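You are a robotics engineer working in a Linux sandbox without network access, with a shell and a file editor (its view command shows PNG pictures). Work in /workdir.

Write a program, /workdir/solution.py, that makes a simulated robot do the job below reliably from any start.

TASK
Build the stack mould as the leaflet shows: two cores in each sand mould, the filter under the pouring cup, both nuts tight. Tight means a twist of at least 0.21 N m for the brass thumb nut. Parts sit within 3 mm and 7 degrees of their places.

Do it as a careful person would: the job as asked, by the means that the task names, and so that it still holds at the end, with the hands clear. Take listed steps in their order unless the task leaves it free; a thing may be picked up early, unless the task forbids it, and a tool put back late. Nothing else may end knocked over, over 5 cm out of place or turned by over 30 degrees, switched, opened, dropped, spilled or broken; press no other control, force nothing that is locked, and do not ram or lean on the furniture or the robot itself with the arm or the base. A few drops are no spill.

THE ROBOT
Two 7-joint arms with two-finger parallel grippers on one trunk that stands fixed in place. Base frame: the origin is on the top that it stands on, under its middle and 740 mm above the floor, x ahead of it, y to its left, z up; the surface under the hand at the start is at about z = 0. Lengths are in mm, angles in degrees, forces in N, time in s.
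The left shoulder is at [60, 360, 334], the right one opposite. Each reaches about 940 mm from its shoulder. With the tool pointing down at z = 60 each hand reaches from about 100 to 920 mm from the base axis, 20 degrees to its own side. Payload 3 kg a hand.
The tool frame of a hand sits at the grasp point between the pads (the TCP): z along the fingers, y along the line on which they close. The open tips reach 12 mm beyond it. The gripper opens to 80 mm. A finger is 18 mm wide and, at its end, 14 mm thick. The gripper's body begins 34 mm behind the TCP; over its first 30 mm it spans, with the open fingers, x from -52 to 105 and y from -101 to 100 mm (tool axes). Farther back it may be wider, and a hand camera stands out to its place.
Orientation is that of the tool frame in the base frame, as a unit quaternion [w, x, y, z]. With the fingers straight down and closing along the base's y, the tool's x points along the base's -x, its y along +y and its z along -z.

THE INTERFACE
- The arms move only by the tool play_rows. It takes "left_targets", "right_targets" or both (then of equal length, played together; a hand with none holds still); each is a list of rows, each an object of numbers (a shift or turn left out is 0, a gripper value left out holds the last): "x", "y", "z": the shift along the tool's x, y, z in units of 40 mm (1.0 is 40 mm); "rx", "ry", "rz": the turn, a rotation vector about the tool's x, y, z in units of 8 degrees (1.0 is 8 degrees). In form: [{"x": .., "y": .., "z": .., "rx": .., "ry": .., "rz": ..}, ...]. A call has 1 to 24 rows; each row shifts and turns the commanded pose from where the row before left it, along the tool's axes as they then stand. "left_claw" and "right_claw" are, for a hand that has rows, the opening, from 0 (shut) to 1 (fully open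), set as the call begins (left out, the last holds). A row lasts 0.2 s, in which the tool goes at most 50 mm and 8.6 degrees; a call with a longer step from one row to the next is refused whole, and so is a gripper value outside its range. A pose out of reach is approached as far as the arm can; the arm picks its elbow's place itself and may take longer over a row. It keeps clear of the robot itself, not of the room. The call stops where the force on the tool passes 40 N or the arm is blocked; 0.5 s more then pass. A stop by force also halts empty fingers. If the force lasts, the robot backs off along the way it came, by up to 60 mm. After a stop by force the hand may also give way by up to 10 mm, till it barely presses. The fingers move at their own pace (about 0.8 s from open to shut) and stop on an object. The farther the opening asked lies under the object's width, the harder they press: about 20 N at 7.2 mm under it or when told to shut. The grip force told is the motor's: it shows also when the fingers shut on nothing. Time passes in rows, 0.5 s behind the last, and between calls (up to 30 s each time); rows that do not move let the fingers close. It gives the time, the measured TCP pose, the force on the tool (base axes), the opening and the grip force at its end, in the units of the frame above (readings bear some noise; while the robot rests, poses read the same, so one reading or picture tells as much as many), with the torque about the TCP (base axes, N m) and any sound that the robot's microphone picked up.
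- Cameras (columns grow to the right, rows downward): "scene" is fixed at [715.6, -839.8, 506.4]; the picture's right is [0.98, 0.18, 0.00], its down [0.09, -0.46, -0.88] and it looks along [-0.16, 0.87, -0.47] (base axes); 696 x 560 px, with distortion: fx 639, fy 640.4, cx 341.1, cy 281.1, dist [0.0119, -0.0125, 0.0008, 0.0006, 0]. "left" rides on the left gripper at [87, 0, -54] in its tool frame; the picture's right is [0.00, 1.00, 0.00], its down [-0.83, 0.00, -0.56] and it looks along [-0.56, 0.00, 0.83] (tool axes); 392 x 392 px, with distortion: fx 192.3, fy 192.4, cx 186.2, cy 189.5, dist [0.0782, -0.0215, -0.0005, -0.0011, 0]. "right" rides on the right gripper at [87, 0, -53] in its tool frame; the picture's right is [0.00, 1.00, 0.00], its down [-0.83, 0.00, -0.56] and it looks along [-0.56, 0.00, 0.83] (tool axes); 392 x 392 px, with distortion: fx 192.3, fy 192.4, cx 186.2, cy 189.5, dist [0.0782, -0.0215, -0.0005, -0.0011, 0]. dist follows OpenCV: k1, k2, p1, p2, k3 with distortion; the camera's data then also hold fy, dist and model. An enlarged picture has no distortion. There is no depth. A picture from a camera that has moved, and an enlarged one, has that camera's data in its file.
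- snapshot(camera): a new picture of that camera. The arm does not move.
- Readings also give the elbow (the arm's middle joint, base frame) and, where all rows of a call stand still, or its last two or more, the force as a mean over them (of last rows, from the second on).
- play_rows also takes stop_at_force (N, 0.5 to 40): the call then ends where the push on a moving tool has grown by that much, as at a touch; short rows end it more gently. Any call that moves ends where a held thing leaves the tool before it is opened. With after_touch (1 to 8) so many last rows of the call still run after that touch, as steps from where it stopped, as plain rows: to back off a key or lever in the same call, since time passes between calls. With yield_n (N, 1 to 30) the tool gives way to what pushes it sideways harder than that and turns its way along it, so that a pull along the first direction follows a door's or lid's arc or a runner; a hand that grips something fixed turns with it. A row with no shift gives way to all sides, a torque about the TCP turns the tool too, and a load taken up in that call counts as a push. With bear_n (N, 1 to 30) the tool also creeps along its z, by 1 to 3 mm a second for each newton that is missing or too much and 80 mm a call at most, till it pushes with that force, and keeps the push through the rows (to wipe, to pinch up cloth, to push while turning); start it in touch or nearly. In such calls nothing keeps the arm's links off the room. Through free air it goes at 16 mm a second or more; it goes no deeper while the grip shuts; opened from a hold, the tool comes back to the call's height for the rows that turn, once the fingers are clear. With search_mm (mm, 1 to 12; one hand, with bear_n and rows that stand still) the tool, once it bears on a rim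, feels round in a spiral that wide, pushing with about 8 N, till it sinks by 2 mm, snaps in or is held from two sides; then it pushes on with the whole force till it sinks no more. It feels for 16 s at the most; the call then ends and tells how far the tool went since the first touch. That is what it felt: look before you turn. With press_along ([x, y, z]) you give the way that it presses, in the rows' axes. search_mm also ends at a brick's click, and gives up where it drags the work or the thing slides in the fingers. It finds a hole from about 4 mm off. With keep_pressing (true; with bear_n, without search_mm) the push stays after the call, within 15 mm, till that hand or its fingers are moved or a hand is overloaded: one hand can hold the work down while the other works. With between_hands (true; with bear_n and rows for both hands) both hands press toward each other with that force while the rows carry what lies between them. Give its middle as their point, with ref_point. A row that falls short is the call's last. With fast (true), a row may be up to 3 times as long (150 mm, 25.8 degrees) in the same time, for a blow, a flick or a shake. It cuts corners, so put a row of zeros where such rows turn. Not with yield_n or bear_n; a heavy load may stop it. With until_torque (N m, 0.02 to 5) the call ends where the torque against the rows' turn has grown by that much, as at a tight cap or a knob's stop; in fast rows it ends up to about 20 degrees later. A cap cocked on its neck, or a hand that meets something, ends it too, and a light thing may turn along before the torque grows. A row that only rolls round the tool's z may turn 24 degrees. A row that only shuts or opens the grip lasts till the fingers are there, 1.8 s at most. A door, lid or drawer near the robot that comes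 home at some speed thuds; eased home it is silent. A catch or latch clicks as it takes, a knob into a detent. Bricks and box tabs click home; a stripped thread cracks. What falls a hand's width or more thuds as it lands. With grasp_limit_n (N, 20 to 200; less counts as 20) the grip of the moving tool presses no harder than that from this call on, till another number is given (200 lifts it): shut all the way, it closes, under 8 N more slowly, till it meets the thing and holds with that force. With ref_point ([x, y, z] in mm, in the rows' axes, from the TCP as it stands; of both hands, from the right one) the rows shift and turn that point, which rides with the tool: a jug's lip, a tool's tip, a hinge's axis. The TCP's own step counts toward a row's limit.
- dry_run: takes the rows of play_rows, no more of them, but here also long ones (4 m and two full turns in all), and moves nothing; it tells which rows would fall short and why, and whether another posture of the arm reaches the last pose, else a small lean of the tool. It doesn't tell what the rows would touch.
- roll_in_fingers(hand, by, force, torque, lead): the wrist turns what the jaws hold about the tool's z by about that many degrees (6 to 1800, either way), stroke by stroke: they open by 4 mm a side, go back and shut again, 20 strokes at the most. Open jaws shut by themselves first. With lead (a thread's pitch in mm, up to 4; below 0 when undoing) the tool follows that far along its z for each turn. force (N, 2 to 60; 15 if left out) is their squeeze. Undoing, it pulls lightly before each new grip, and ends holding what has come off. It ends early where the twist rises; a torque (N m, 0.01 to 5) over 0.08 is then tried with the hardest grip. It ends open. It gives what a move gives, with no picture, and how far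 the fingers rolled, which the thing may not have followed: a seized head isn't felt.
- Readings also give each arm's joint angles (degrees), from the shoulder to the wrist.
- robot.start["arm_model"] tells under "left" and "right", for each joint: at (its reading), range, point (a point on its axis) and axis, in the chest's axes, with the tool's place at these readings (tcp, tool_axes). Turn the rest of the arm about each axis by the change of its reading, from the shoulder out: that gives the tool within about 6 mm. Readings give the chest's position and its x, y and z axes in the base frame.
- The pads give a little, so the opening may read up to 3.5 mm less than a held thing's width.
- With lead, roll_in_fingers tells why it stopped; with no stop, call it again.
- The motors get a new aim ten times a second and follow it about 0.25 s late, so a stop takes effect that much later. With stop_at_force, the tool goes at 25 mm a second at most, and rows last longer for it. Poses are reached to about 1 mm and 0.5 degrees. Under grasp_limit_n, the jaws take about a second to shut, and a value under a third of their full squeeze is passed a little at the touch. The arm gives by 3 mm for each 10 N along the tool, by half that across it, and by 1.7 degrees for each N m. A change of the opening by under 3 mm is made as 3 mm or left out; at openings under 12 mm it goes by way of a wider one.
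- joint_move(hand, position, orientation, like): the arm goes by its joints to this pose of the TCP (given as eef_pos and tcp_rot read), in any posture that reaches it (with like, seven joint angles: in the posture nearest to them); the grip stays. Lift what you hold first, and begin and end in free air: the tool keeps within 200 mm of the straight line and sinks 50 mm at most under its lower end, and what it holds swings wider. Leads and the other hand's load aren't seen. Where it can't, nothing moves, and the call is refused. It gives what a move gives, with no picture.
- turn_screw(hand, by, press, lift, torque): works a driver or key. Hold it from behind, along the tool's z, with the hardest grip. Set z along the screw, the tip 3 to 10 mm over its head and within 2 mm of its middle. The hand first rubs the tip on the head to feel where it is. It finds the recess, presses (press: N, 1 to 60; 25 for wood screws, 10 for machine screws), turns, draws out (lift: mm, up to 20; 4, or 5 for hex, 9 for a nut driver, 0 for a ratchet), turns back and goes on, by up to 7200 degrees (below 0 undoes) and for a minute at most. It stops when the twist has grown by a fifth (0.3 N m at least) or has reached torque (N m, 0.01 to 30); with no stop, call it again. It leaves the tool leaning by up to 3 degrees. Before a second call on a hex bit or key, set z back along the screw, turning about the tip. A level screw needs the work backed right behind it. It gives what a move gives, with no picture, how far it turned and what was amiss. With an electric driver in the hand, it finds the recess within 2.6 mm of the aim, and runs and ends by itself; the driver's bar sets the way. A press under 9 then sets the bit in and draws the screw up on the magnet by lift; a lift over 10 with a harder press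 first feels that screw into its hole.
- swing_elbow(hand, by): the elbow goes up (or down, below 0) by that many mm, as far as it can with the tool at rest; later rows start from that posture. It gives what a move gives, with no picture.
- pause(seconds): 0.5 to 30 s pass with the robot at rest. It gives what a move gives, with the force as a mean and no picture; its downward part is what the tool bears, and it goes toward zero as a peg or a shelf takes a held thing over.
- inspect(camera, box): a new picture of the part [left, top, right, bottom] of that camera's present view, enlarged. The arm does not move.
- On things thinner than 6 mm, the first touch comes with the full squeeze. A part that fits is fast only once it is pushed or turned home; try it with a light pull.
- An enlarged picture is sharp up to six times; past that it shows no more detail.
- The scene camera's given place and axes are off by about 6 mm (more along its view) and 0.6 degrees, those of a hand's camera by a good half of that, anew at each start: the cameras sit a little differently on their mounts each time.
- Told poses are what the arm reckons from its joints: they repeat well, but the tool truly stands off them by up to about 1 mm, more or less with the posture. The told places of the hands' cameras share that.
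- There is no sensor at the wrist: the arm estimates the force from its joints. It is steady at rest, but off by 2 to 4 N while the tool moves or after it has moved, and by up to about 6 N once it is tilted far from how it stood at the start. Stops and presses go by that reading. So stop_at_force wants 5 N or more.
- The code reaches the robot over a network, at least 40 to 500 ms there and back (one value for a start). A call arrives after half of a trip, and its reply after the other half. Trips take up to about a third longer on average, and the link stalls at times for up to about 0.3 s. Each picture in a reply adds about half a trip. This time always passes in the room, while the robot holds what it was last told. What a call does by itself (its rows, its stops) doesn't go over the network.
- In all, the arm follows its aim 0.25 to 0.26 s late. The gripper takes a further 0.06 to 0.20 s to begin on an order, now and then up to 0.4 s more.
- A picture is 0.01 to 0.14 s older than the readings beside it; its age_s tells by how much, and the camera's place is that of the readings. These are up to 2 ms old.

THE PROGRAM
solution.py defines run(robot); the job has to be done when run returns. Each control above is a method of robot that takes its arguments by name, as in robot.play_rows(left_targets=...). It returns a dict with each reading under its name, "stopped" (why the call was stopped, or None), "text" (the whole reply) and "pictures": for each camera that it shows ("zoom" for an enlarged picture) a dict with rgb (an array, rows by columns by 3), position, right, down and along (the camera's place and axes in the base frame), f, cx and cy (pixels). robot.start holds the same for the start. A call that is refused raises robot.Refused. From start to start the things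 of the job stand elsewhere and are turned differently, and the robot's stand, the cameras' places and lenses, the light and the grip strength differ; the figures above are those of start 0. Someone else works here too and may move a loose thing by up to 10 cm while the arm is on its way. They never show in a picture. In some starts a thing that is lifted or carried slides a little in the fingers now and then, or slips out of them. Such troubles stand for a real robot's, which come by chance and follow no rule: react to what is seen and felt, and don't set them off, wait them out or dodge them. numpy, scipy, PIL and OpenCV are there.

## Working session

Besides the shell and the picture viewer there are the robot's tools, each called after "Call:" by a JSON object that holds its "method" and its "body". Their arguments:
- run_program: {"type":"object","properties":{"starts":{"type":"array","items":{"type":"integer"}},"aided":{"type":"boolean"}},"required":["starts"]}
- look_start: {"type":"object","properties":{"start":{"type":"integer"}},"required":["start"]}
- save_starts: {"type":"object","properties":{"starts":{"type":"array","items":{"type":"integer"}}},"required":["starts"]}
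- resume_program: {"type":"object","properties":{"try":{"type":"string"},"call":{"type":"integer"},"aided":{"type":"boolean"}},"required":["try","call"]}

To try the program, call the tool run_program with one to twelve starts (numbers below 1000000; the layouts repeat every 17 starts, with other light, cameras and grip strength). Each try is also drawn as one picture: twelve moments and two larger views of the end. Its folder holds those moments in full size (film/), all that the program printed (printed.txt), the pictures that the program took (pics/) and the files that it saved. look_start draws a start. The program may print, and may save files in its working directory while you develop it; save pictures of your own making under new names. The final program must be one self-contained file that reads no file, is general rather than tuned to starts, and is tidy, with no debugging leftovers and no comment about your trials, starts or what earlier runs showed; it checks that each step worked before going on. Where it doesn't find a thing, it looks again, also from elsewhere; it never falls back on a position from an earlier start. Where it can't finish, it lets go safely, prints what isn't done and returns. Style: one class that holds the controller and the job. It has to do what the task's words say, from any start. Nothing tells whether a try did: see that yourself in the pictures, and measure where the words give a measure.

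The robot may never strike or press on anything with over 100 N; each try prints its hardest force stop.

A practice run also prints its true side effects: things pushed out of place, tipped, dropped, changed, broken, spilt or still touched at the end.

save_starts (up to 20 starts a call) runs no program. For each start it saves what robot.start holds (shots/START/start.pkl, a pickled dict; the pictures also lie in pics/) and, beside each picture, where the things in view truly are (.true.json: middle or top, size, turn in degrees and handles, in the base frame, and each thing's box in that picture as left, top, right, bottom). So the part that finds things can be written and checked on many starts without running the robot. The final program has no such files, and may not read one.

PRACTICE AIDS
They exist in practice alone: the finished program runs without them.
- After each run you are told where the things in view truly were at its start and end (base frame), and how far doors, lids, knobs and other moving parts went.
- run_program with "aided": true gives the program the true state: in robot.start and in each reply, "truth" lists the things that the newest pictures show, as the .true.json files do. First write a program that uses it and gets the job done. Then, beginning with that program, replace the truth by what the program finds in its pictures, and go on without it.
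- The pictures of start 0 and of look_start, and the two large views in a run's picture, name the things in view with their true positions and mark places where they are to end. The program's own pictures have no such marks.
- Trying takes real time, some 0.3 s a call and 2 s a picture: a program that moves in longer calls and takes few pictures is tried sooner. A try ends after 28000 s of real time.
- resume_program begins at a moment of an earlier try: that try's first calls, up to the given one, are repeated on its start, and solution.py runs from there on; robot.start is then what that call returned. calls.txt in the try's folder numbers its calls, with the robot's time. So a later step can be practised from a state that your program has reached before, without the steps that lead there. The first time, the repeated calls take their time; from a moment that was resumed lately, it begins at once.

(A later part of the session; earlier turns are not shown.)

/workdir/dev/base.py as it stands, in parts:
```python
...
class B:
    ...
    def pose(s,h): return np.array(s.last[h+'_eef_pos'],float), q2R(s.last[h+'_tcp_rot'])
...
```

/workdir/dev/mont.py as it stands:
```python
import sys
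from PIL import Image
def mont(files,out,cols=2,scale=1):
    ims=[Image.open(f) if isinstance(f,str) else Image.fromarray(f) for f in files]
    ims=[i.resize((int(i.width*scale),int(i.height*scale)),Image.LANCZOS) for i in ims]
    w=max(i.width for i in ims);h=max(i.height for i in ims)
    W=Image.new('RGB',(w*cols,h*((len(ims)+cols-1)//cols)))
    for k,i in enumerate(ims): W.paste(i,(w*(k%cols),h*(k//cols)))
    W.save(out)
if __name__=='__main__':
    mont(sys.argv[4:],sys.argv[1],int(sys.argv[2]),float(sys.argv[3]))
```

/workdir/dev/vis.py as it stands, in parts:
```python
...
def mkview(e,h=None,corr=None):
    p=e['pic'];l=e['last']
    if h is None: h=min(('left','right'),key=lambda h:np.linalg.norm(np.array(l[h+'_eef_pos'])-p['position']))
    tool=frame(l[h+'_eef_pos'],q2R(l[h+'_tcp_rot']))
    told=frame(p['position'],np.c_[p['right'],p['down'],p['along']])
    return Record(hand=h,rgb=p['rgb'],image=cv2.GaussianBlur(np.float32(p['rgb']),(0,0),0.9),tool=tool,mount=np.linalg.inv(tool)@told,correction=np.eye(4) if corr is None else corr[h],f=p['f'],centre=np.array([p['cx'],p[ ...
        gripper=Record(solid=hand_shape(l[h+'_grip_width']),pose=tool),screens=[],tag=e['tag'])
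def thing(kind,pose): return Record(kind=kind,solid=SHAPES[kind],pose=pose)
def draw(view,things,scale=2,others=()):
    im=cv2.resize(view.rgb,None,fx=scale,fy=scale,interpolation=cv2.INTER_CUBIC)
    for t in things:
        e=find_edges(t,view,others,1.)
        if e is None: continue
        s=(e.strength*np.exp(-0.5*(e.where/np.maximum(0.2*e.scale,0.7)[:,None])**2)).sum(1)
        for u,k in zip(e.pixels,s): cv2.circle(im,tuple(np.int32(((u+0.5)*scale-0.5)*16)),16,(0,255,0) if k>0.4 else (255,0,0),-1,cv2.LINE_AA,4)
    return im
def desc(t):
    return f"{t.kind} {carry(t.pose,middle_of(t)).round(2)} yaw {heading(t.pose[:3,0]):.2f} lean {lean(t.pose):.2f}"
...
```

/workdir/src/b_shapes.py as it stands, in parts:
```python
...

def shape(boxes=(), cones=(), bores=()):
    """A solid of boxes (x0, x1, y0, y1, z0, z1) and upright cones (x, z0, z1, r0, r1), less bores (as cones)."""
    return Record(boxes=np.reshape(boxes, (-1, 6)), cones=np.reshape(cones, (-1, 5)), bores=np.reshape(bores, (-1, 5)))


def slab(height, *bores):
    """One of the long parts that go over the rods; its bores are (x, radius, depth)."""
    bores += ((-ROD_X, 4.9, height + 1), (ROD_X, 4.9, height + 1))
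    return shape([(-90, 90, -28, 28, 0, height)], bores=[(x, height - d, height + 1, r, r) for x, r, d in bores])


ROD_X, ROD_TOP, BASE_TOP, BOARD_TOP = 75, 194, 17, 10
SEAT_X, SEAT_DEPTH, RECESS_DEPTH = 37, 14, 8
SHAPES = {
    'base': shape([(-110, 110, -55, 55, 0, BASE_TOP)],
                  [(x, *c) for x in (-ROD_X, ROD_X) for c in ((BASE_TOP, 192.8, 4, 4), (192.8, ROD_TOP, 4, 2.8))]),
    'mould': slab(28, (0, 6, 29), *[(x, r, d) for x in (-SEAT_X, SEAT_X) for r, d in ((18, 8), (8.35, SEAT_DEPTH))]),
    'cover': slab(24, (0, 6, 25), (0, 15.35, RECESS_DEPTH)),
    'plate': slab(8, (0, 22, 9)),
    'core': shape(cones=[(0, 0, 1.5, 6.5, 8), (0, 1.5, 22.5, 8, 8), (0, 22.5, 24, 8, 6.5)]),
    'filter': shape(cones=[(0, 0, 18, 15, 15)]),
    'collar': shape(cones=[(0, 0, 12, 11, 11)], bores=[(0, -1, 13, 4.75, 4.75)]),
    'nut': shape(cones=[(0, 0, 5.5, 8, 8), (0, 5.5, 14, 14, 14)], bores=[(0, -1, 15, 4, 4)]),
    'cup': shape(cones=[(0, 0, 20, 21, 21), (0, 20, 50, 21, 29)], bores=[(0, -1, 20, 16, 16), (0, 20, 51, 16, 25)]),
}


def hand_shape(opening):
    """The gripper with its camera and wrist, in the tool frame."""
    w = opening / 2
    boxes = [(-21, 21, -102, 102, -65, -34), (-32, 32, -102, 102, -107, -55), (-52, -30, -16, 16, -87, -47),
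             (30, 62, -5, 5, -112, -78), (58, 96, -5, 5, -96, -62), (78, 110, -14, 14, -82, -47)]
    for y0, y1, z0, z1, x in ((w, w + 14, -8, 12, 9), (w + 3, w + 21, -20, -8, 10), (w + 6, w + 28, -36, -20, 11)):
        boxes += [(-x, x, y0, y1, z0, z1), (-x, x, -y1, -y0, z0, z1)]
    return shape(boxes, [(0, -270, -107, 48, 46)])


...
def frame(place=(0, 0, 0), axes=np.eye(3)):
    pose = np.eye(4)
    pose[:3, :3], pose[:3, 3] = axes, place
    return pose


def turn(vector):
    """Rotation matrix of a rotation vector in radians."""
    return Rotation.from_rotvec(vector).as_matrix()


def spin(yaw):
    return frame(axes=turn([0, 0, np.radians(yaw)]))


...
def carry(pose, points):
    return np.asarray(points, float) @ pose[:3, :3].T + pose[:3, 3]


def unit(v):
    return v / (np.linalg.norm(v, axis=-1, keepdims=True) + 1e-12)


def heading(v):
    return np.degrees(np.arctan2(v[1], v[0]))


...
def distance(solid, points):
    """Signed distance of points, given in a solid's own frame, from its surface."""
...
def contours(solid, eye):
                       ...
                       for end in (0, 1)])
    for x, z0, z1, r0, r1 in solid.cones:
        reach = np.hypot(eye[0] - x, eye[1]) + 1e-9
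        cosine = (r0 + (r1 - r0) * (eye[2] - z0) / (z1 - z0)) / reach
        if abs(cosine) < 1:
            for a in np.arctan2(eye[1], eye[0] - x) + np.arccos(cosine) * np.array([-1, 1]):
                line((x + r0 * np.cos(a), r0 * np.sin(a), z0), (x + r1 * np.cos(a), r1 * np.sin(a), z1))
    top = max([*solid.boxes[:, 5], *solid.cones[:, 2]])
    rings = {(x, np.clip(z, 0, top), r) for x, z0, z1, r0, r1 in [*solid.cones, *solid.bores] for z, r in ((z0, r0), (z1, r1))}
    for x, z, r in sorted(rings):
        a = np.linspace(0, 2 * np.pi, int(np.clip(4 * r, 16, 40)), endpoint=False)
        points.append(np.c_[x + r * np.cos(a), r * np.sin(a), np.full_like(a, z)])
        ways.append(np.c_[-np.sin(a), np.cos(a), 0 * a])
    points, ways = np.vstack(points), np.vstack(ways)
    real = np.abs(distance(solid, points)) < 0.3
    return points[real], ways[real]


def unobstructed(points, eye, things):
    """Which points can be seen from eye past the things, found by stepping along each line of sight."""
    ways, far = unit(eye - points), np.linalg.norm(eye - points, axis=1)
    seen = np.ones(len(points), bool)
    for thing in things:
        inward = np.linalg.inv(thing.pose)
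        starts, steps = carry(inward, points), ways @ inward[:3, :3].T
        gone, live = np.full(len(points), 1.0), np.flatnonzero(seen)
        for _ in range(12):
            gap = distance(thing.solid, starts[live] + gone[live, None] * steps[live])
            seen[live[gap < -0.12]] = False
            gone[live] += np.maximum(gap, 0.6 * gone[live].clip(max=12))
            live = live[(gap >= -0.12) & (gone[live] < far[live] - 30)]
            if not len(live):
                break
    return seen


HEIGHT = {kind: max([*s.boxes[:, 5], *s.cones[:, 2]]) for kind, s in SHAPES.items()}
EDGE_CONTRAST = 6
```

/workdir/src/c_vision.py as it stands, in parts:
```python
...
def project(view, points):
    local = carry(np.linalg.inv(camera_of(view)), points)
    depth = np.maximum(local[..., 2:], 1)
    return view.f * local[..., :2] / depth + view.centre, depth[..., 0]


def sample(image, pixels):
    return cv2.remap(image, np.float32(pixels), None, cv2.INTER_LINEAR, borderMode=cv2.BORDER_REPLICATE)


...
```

View /workdir/m1.png

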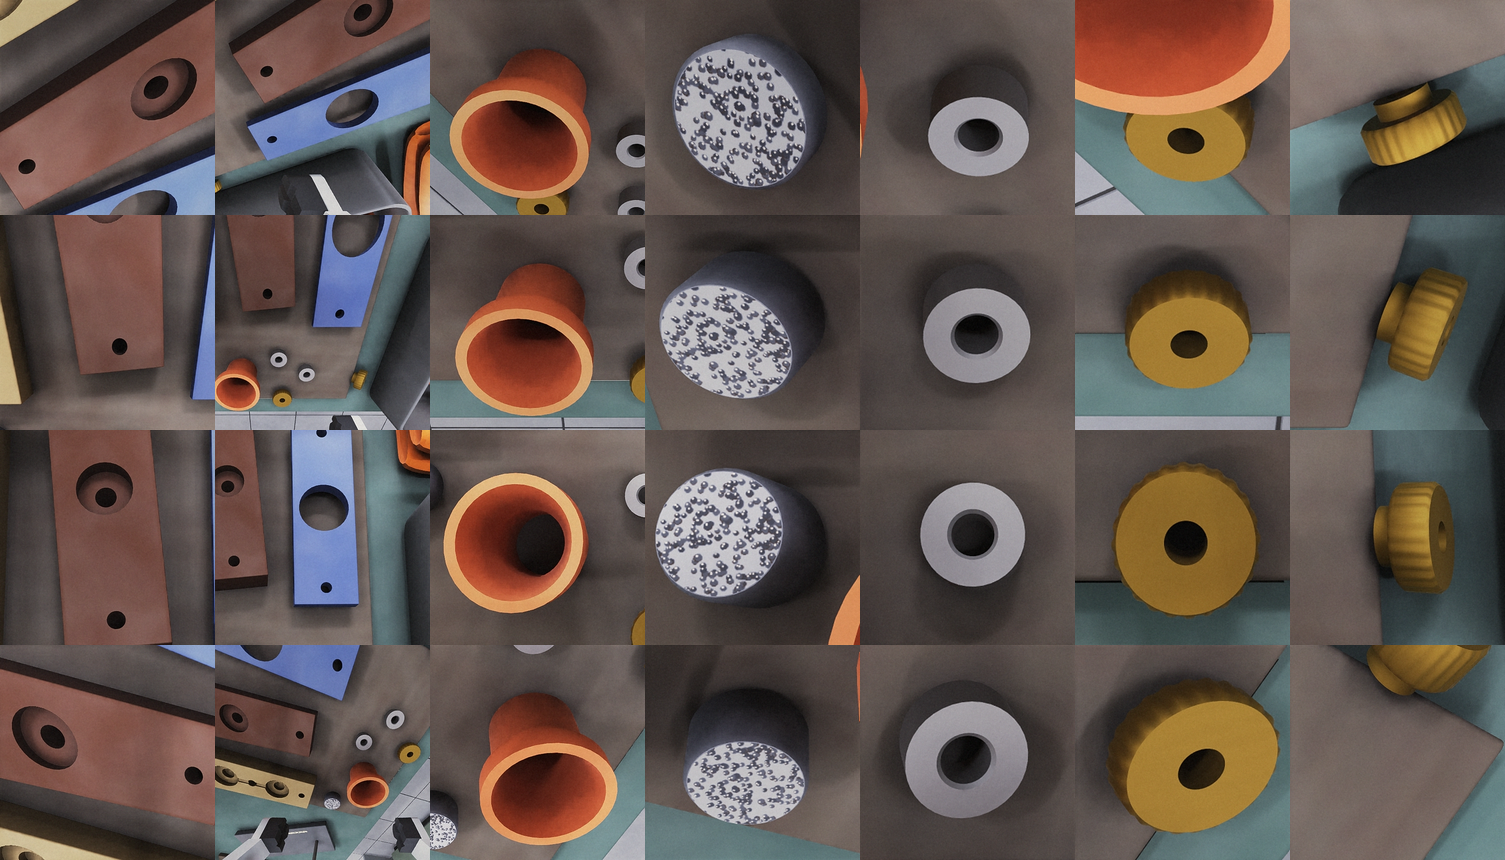

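```bash
cd /workdir; cat > /tmp/o.py <<'E'
exec(open('/workdir/dev/vis.py').read())
L=pickle.load(open('runs/015_start21/log.pkl','rb'))
def cd(c): return f"rot {np.degrees(Rotation.from_matrix(c[:3,:3]).as_rotvec()).round(2)} camshift {(carry(c,[87,0,-54])-[87,0,-54]).round(2)}"
ims=[]
for h,tag,y in (('right','mould',-190),('left','mouldL',282)):
  for sl in ((0,0,5,0,0,0),(0,0,5,5,5,0),(3,3,5,5,5,5)):
    corr={'left':np.eye(4),'right':np.eye(4)}
    V=[mkview(e,h,corr) for e in L if e['tag']==tag]
    t=thing('mould',frame((465,y,10)))
    t0=time.time()
    s=fit(t,V,sl,6,calibrate=True)
    print(h,desc(t),s.round(2),cd(corr[h]),round(time.time()-t0,2))
    print('   single',[ (fit(u:=thing('mould',t.pose.copy()),[v],(0,0,5,5,5,0),2), (u.pose[:2,3]-t.pose[:2,3]).round(2).tolist())[1] for v in V])
  if h=='right': ims+=[draw(v,[t],1.2) for v in V[:3]]
  B=[v for v in (mkview(e,None,corr) for e in L if e['tag'] in('base','tip')) if v.hand==h]
  b=thing('base',frame((537,88,0))@spin(-150))
  s=fit(b,B,(0,0,3,5,5,0),5); print(desc(b),s.round(2))
  print('   single',[ (fit(u:=thing('base',b.pose.copy()),B[k:k+3],(0,0,5,5,5,0),2), (u.pose[:2,3]-b.pose[:2,3]).round(2).tolist(),round(heading(u.pose[:3,0]),2))[1:] for k in (0,3,6)])
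  if h=='left': ims+=[draw(v,[b],1.2) for v in B[:6]]
  corr[h][:]=np.eye(4)
  s=fit(b,B,(0,0,3,5,5,0),5,calibrate=True); print('cal on base',desc(b),s.round(2),cd(corr[h]))
mont(ims,'m1.png',3,1)
E
python /tmp/o.py
```

```text
right mould [ 465. -190.   24.] yaw -0.66 lean 0.00 [0.39 0.61 0.7  0.65 0.17] rot [-0.35 -0.07  0.49] camshift [-1.49  3.01 -0.77] 0.15
   single [[-0.83, 0.25], [-0.32, 0.15], [0.11, -0.0], [-0.02, 0.24], [-0.3, 1.46]]
right mould [ 464.54 -189.41   24.  ] yaw -0.35 lean 0.00 [0.68 0.67 0.67 0.61 0.59] rot [-0.    0.2   0.29] camshift [-2.36  4.41 -1.09] 0.16
   single [[-0.01, -0.05], [-0.03, 0.18], [0.39, -0.02], [-0.15, -0.32], [-0.01, 0.36]]
right mould [ 464.61 -189.37   24.75] yaw -0.40 lean 0.23 [0.66 0.65 0.73 0.67 0.66] rot [-0.03  0.21  0.31] camshift [-2.12  4.39 -1.8 ] 0.16
   single [[-0.08, 0.02], [0.27, 0.13], [0.05, -0.07], [-0.18, -0.19], [0.01, 0.18]]
base [536.02  89.25  97.  ] yaw -150.75 lean 0.00 [0.61 0.18 0.62 0.54 0.36 0.59 0.34 0.44 0.39]
   single [([-0.37, 0.22], np.float64(-150.66)), ([0.2, -0.02], np.float64(-150.85)), ([-0.87, -0.88], np.float64(-150.56))]
cal on base base [535.29  88.85  97.  ] yaw -150.23 lean 0.00 [0.68 0.48 0.36 0.6  0.48 0.63 0.58 0.33 0.56] rot [ 0.13  0.11 -0.2 ] camshift [-0.87  4.13 -2.75]
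left mould [465. 282.  24.] yaw 0.51 lean 0.00 [0.32 0.75 0.73 0.6  0.64] rot [ 0.54 -0.39 -0.08] camshift [2.85 2.16 1.81] 0.16
   single [[-0.26, -0.86], [0.1, -0.24], [-0.02, -0.25], [-0.38, -0.25], [-0.36, -0.19]]
left mould [464.73 281.53  24.  ] yaw 0.03 lean 0.00 [0.72 0.79 0.79 0.72 0.79] rot [ 0.09 -0.19  0.26] camshift [2.26 0.94 1.4 ] 0.16
   single [[-0.02, -0.13], [0.07, 0.17], [0.15, -0.08], [-0.18, -0.15], [0.01, 0.12]]
left mould [464.79 281.49  24.55] yaw 0.04 lean 0.15 [0.73 0.83 0.82 0.78 0.79] rot [ 0.14 -0.16  0.28] camshift [2.35 1.11 0.85] 0.15
   single [[0.0, -0.03], [0.05, 0.06], [-0.09, -0.04], [0.03, -0.1], [-0.03, 0.08]]
base [536.48  87.67  97.  ] yaw -150.27 lean 0.00 [0.6  0.52 0.76 0.69 0.31 0.73 0.68 0.63 0.69]
   single [([-0.16, -0.18], np.float64(-150.3)), ([0.04, 0.33], np.float64(-150.32)), ([-0.14, -0.04], np.float64(-150.23))]
cal on base base [536.44  87.59  97.  ] yaw -150.58 lean 0.00 [0.64 0.46 0.58 0.68 0.26 0.68 0.66 0.69 0.59] rot [-0.1  -0.22  0.5 ] camshift [2.55 0.8  0.79]
```

View /workdir/m1.png

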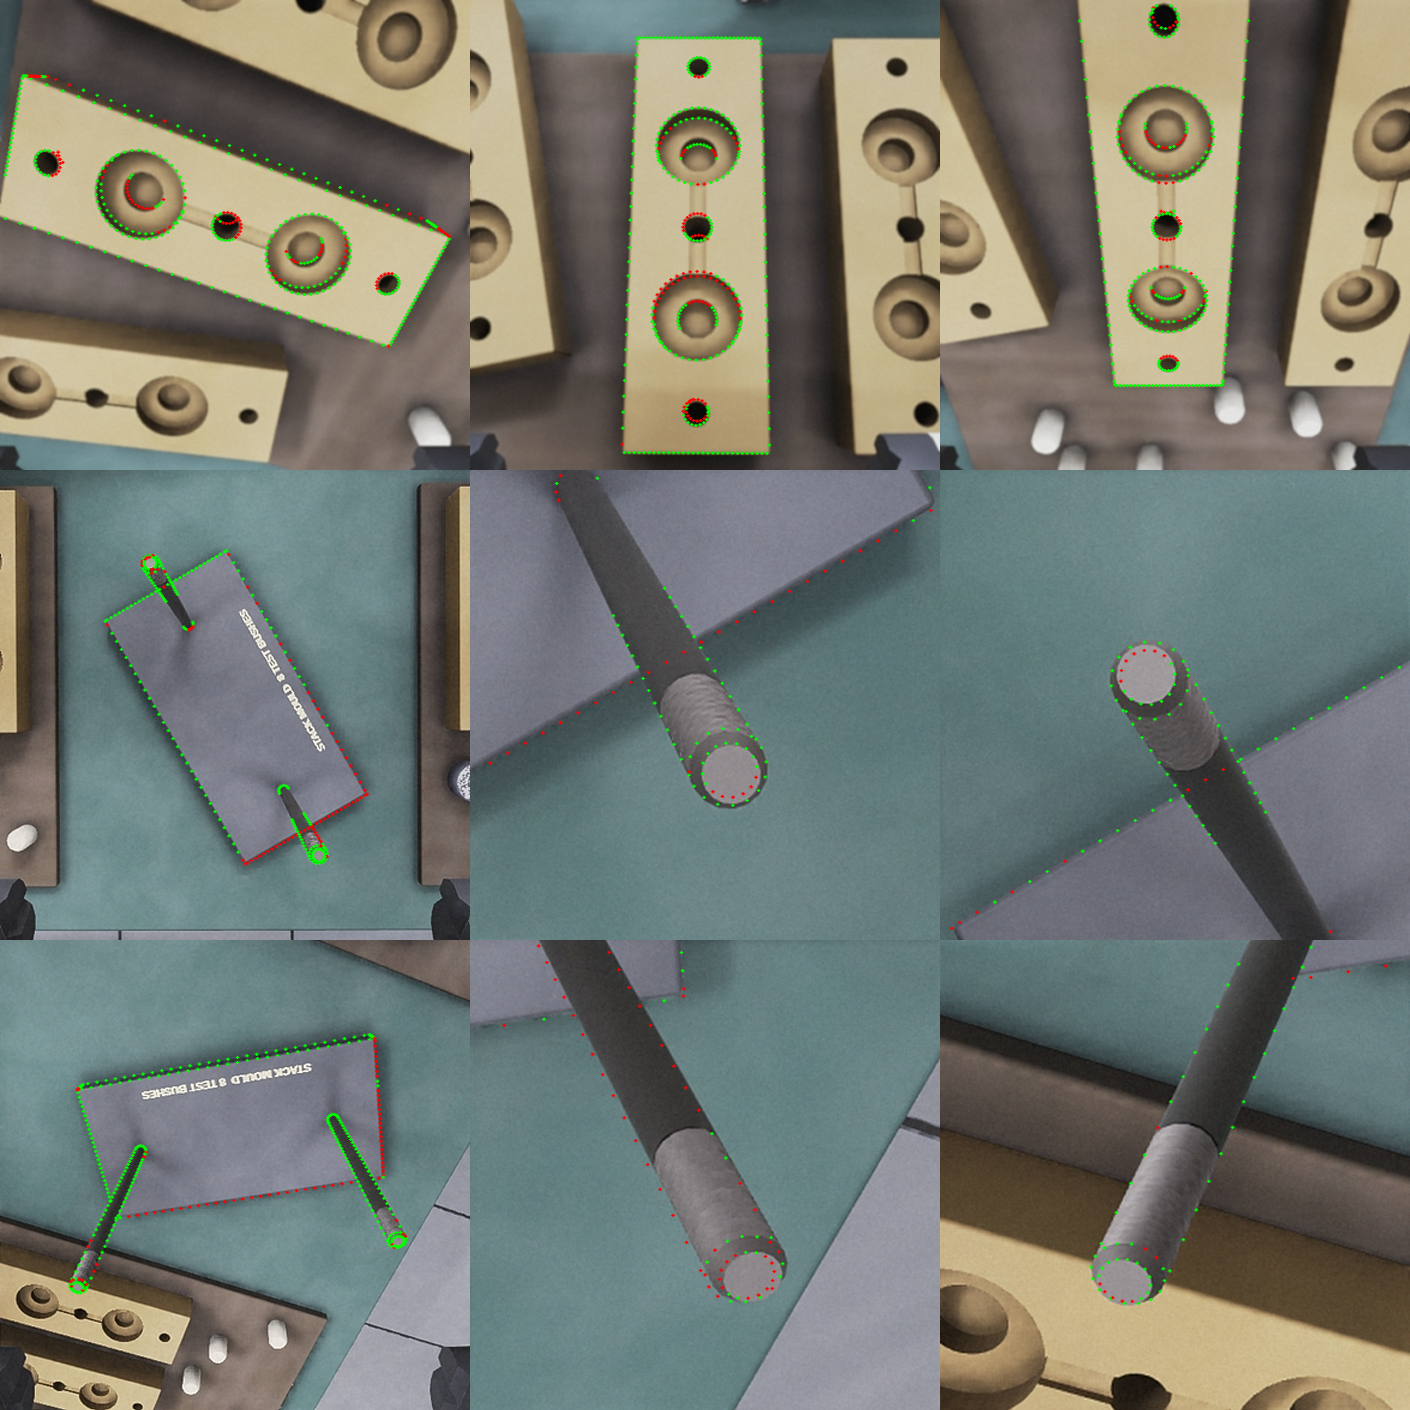

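```bash
cd /workdir; python - <<'E'
import re
s=open('src/b_shapes.py').read()
a=s.index('def unobstructed'); b=s.index('HEIGHT =')
s=s[:a]+'''def unobstructed(points, eye, things):
    """Which points can be seen from eye past the things, found by stepping along each line of sight."""
    ways, far = unit(eye - points), np.linalg.norm(eye - points, axis=1)
    seen = np.ones(len(points), bool)
    for thing in things:
        inward = np.linalg.inv(thing.pose)
        starts, steps = carry(inward, points), ways @ inward[:3, :3].T
        gone, live = np.full(len(points), 0.8), np.flatnonzero(seen)
        for k in range(24):
            gap = distance(thing.solid, starts[live] + gone[live, None] * steps[live])
            seen[live[gap < -0.12]] = False
            gone[live] += np.maximum(gap, 0.6 + 0.25 * k)
            live = live[(gap >= -0.12) & (gone[live] < far[live] - 30)]
            if not len(live):
                break
    return seen


'''+s[b:]
open('src/b_shapes.py','w').write(s)
E
cat > /tmp/o.py <<'E'
exec(open('/workdir/dev/vis.py').read())
L=pickle.load(open('runs/015_start21/log.pkl','rb'))
corr={'left':np.eye(4),'right':np.eye(4)}
V=[mkview(e,'left',corr) for e in L if e['tag']=='mouldL']
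t=thing('mould',frame((465,282,10))); fit(t,V,(3,3,5,5,5,5),6,calibrate=True)
def ringmap(t,V,r0,r1,z0,z1,st):
    R,Z=np.meshgrid(np.arange(r0,r1,st),np.arange(z0,z1,st)); a=np.linspace(0,2*np.pi,48,endpoint=False)
    acc=0
    for v in V:
        g=v.image; gx=cv2.Sobel(g,-1,1,0)/4; gy=cv2.Sobel(g,-1,0,1)/4
        P=np.stack([R.reshape(-1,1)*np.cos(a),R.reshape(-1,1)*np.sin(a),Z.reshape(-1,1)+0*a],-1)
        u=project(v,carry(t.pose,P))[0]; d=unit(np.roll(u,1,1)-np.roll(u,-1,1))
        m=np.concatenate([np.linalg.norm(sample(gx,u[i:i+20000])*d[i:i+20000,:,1:]-sample(gy,u[i:i+20000])*d[i:i+20000,:,:1],axis=2) for i in range(0,len(u),20000)])
        acc=acc+(m/(m+15)).mean(1).reshape(R.shape)/len(V)
    pk=(acc==ndimage.maximum_filter(acc,7))&(acc>0.25)
    print(t.kind,sorted([(round(float(a),2),round(float(r),1),round(float(z),1)) for a,r,z in zip(acc[pk],R[pk],Z[pk])],reverse=True)[:9])
    im=cv2.applyColorMap(np.uint8(np.clip(acc[::-1]*320,0,255)),cv2.COLORMAP_TURBO)[...,::-1]
    return cv2.resize(im,(300,int(300*im.shape[0]/im.shape[1])))[:500]
ims=[];out={}
for k,p,rng in (('cup',(625,340,10),(10,34,-3,60,.2)),('filter',(595,270,10),(10,18,-2,22,.1)),('collar',(603,390,10),(3,13,-2,15,.1)),('nut',(672,398,10),(3,16,-2,20,.1)),('cover',(444,371,10),(3,20,8,27,.1)),('plate',(465,458,20),(18,26,-3,11,.1))):
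    V=[mkview(e,'left',corr) for e in L if e['tag']==k]
    if k=='nut': V=V[1:]
    t=thing(k,frame(p)@spin(5*(k=='cover')))
    s=fit(t,V,(0,0,2*(k in('cover','plate')),8,8,0),12); print(desc(t),s.round(2))
    ringmap(t,V,*rng); ims+=[draw(v,[t],1) for v in V[-3:-1]]
mont(ims,'m1.png',4,0.95)
E
python /tmp/o.py
```

```text
cup [625.49 339.26  35.  ] yaw -0.00 lean 0.00 [0.17 0.17 0.24 0.14]
cup [(0.76, 28.2, 52.6), (0.75, 23.6, 52.6), (0.4, 28.2, 42.6), (0.4, 25.4, 55.6), (0.39, 28.6, 47.6), (0.38, 21.6, 2.0), (0.36, 26.4, 49.6), (0.36, 26.2, 56.8), (0.36, 24.2, 56.6)]
filter [595.27 269.28  19.  ] yaw -0.00 lean 0.00 [0.56 0.45 0.58 0.46]
filter [(0.75, 14.0, 18.6), (0.52, 12.9, 20.3), (0.51, 13.2, 17.2), (0.51, 10.0, 14.3), (0.51, 10.0, 12.5), (0.5, 11.9, 15.1), (0.5, 10.8, 15.6), (0.5, 10.2, 13.3), (0.49, 12.5, 16.3)]
collar [601.24 391.81  16.  ] yaw -0.00 lean 0.00 [0.43 0.68 0.47 0.57]
collar [(0.65, 11.1, 12.6), (0.64, 4.7, 11.6), (0.56, 5.3, 12.7), (0.29, 4.0, 7.2), (0.28, 4.4, 3.4), (0.28, 3.2, 7.4), (0.27, 3.9, 6.4), (0.26, 3.4, 1.8), (0.25, 5.7, 5.1)]
nut [670.05 398.7   17.  ] yaw -0.00 lean 0.00 [0.32 0.5  0.31]
nut [(0.63, 4.4, 15.0), (0.58, 14.2, 15.0), (0.39, 14.3, 12.5), (0.32, 15.4, 7.6), (0.32, 15.4, 7.2), (0.32, 15.3, 8.1), (0.29, 15.1, 11.0), (0.29, 15.0, 9.8), (0.29, 14.8, 10.2)]
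cover [443.3  370.53  22.  ] yaw 5.37 lean 0.00 [0.27 0.72 0.27 0.6 ]
cover [(0.63, 5.9, 18.7), (0.61, 15.5, 24.7), (0.34, 13.4, 21.3), (0.33, 14.3, 20.3), (0.33, 10.0, 24.6), (0.33, 8.1, 21.9), (0.32, 8.9, 22.8), (0.32, 7.3, 20.9), (0.31, 12.6, 20.2)]
plate [464.56 458.03  24.  ] yaw 0.03 lean 0.00 [0.65 0.75 0.49 0.73]
plate [(0.71, 22.4, 8.4), (0.44, 21.1, 2.3), (0.38, 19.3, -1.4), (0.33, 18.0, 2.2), (0.32, 25.0, -2.4)]
```

View /workdir/m1.png

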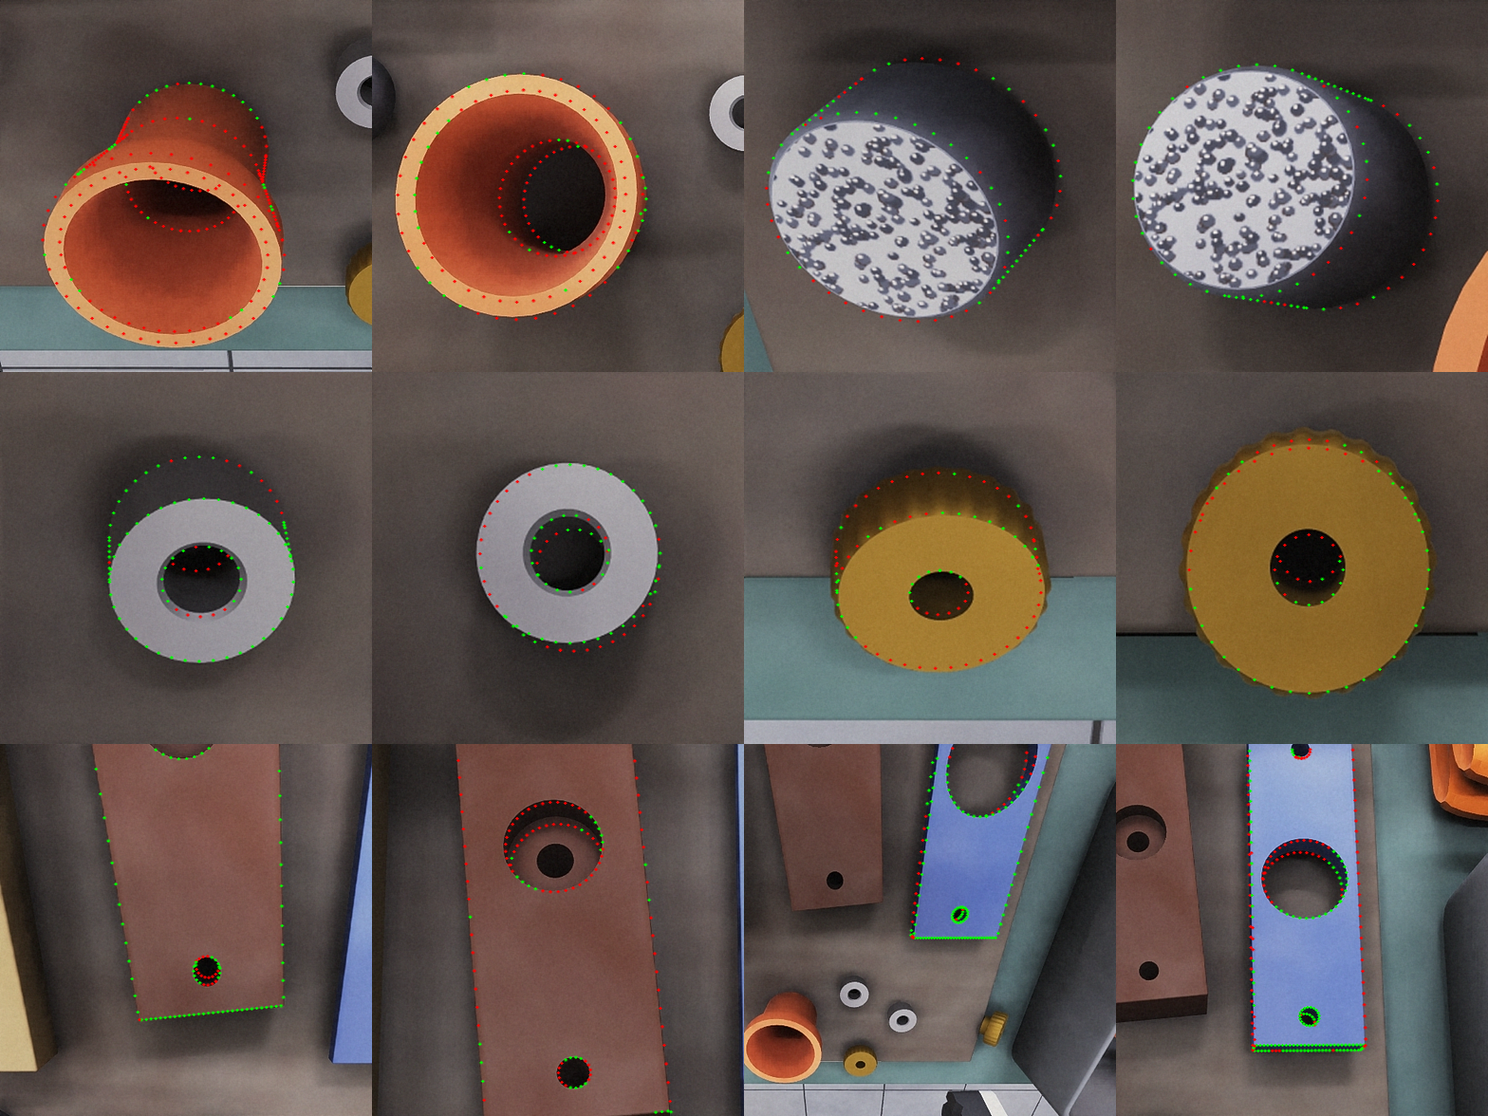

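```bash
cd /workdir; python - <<'E'
s=open('src/b_shapes.py').read()
a=s.index('def shape('); b=s.index('def hand_shape')
s=s[:a]+'''def shape(boxes=(), cones=(), bores=()):
    """A solid of boxes (x0, x1, y0, y1, z0, z1) and upright cones (x, z0, z1, r0, r1), less bores (as cones)."""
    return Record(boxes=np.reshape(boxes, (-1, 6)), cones=np.reshape(cones, (-1, 5)), bores=np.reshape(bores, (-1, 5)))


def lathe(profile, places=(0,)):
    """The cones of a round body with this profile of (z, radius) points, one body at each x of places."""
    return [(x, z0, z1, r0, r1) for x in places for (z0, r0), (z1, r1) in zip(profile, profile[1:]) if z1 > z0]


def slab(height, bores):
    """One of the long parts that go over the rods."""
    return shape([(-90, 90, -28, 28, 0, height)], bores=bores + lathe([(-1, 4.9), (height + 1, 4.9)], RODS))


RODS, SEATS = (-75, 75), (-37, 37)
ROD_TOP, BASE_TOP, BOARD_TOP, SEAT_DEPTH, RECESS_DEPTH = 194, 17, 10, 14, 6
SHAPES = {
    'base': shape([(-110, 110, -55, 55, 0, BASE_TOP)], lathe([(BASE_TOP, 4), (192.8, 4), (ROD_TOP, 2.9)], RODS)),
    'mould': slab(28, lathe([(-1, 6), (29, 6)]) + lathe([(14, 8.35), (20, 8.35), (20, 18), (29, 18)], SEATS)),
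    'cover': slab(24, lathe([(-1, 6), (18, 6), (18, 15.5), (25, 15.5)])),
    'plate': slab(8, lathe([(-1, 22.4), (9, 22.4)])),
    'core': shape(cones=lathe([(0, 6.5), (1.5, 8), (22.5, 8), (24, 6.5)])),
    'filter': shape(cones=lathe([(0, 14), (1, 15), (17, 15), (18, 14)])),
    'collar': shape(cones=lathe([(0, 11), (12, 11)]), bores=lathe([(-1, 5.9), (1, 4.7), (11, 4.7), (13, 5.9)])),
    'nut': shape(cones=lathe([(0, 9), (4.5, 9), (4.5, 14.1), (5.5, 15), (13.4, 15), (14.4, 14.1)]),
                 bores=lathe([(-1, 4.4), (16, 4.4)])),
    'cup': shape(cones=lathe([(0, 21), (22, 21), (42, 28), (52, 28)]),
                 bores=lathe([(-1, 16.5), (22, 16.5), (42, 23.5), (53, 23.5)])),
}


'''+s[b:]
s=s.replace("""    rings = {(x, np.clip(z, 0, top), r) for x, z0, z1, r0, r1 in [*solid.cones, *solid.bores] for z, r in ((z0, r0), (z1, r1))}
""","""    rings = {(x, z, np.interp(z, (z0, z1), (r0, r1)))
             for x, z0, z1, r0, r1 in [*solid.cones, *solid.bores] for z in (max(z0, 0), min(z1, top))}
""")
open('src/b_shapes.py','w').write(s)
E
cat > /tmp/o.py <<'E'
exec(open('/workdir/dev/vis.py').read())
L=pickle.load(open('runs/015_start21/log.pkl','rb'))
corr={'left':np.eye(4),'right':np.eye(4)}
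V=[mkview(e,'left',corr) for e in L if e['tag']=='mouldL']
t=thing('mould',frame((465,282,10))); fit(t,V,(3,3,5,5,5,5),6,calibrate=True)
ims=[]
for k,tag,p,R in (('cup','cup',(625,340,10),np.eye(3)),('nut','nut',(670,398,10),np.eye(3)),('nut','nut2',(641,505,12),turn([-1.3,0,0]))):
    V=[mkview(e,'left',corr) for e in L if e['tag']==tag]
    if tag=='nut': V=V[1:]
    if tag=='nut2': V=V[:3]
    t=thing(k,frame(p,R))
    s=fit(t,V,(20*(tag=='nut2'),)*3+(8,8,8),12); print(desc(t),s.round(2))
    ims+=[draw(v,[t],1.25) for v in V[-3:]]
mont(ims,'m1.png',3,1)
E
python /tmp/o.py
```

```text
cup [625.26 339.61  36.96] yaw 0.00 lean 0.00 [0.44 0.51 0.46 0.42]
nut [669.64 398.81  18.1 ] yaw -0.00 lean 0.00 [0.71 0.62 0.58]
nut [638.75 510.43  13.71] yaw 0.52 lean 68.10 [0.3  0.31 0.26]
```

View /workdir/m1.png

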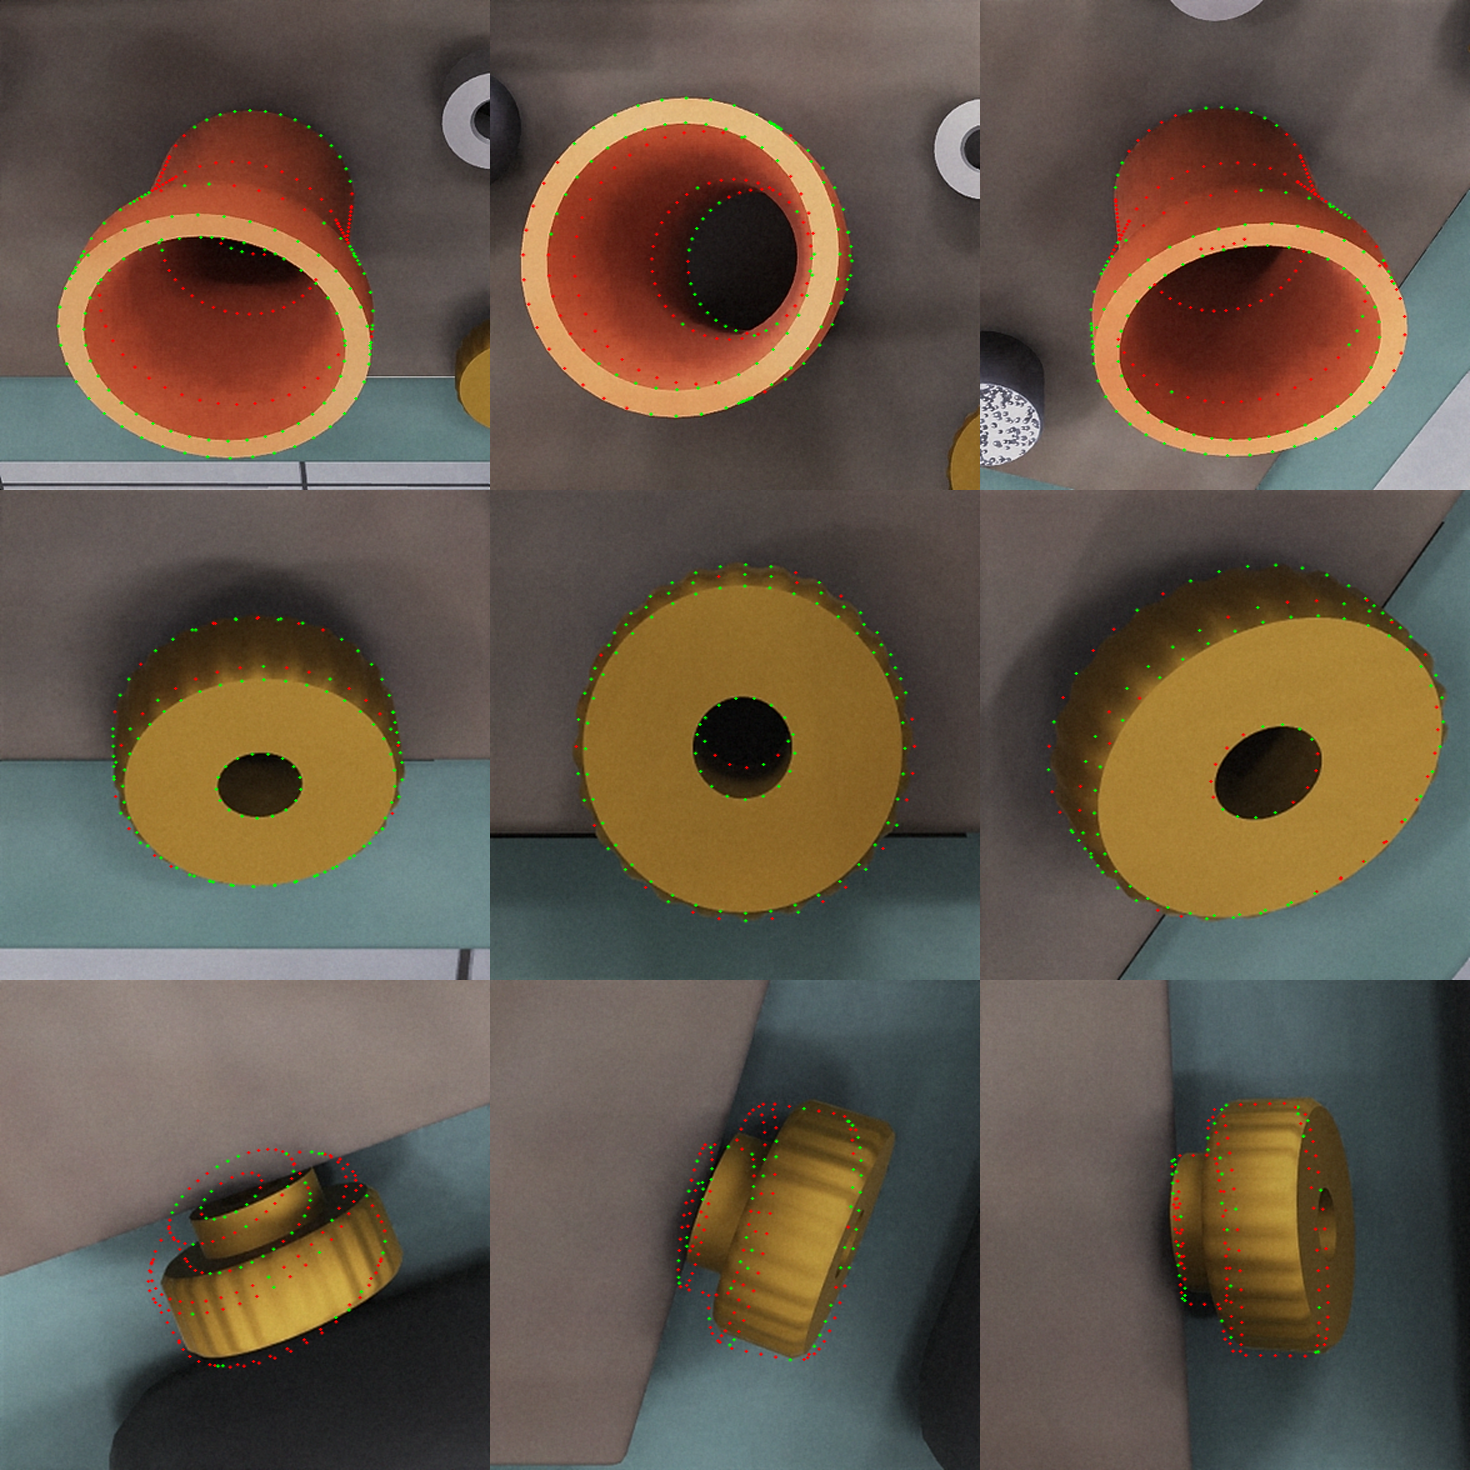

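```bash
cd /workdir; cat > /tmp/o.py <<'E'
exec(open('/workdir/dev/vis.py').read())
from scipy.optimize import minimize
L=pickle.load(open('runs/015_start21/log.pkl','rb'))
corr={'left':np.eye(4),'right':np.eye(4)}
V=[mkview(e,'left',corr) for e in L if e['tag']=='mouldL']
t=thing('mould',frame((465,282,10))); fit(t,V,(3,3,5,5,5,5),6,calibrate=True)
V=[mkview(e,'left',corr) for e in L if e['tag']=='nut2'][:3]
res=[]
for a in (1.2,1.4,1.57):
  for dy in (0,2,4):
    t=thing('nut',frame((638.5,511+dy,15),turn([-a,0,0]))@frame((0,0,-7.2)))
    s=fit(t,V,(20,20,20,5,5,5),4); res.append((s.mean(),t)); print(a,dy,desc(t),s.round(2))
t=max(res,key=lambda r:r[0])[1]
def mk(p): return shape(cones=lathe([(p[0],p[1]),(p[2],p[1]),(p[2],p[3]),(13.4,p[3]),(14.4,14.1)]),bores=lathe([(-3,4.4),(16,4.4)]))
p=np.array([0,9,4.5,14.8])
for it in range(2):
  for k in range(4):
    sc=[]
    for d in (-1,-.6,-.3,0,.3,.6,1):
        q=p.copy();q[k]+=d; u=thing('nut',t.pose.copy()); u.solid=mk(q); sc.append((fit(u,V,(5,5,5,2,2,2),1).mean(),q,u))
    s,p,t=max(sc,key=lambda r:r[0])
  print(p,s,desc(t))
mont([draw(v,[t],1.25) for v in V],'m1.png',3,1)
E
python /tmp/o.py
```

```text
1.2 0 nut [638.09 510.83  14.04] yaw 1.72 lean 64.35 [0.29 0.33 0.25]
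1.2 2 nut [638.4  513.59  13.52] yaw 1.85 lean 66.68 [0.25 0.2  0.35]
1.2 4 nut [638.35 514.65  14.89] yaw 4.93 lean 67.84 [0.27 0.25 0.24]
1.4 0 nut [638.43 511.52  13.96] yaw 2.10 lean 78.92 [0.25 0.25 0.34]
1.4 2 nut [638.27 512.88  14.83] yaw 2.10 lean 79.09 [0.22 0.23 0.21]
1.4 4 nut [638.65 515.07  14.74] yaw 0.11 lean 80.82 [0.25 0.25 0.25]
1.57 0 nut [638.11 511.22  15.2 ] yaw 3.42 lean 86.76 [0.3  0.26 0.3 ]
1.57 2 nut [638.38 513.3   14.88] yaw -0.12 lean 87.48 [0.28 0.28 0.22]
1.57 4 nut [638.63 515.64  14.29] yaw -0.18 lean 86.15 [0.28 0.25 0.3 ]
[ 0.   8.   4.5 13.8] 0.3954050062460029 nut [637.71 511.09  13.63] yaw 0.97 lean 59.12
[ 0.   8.   4.8 13.2] 0.43122472051535604 nut [637.54 510.96  14.02] yaw 0.29 lean 55.81
```

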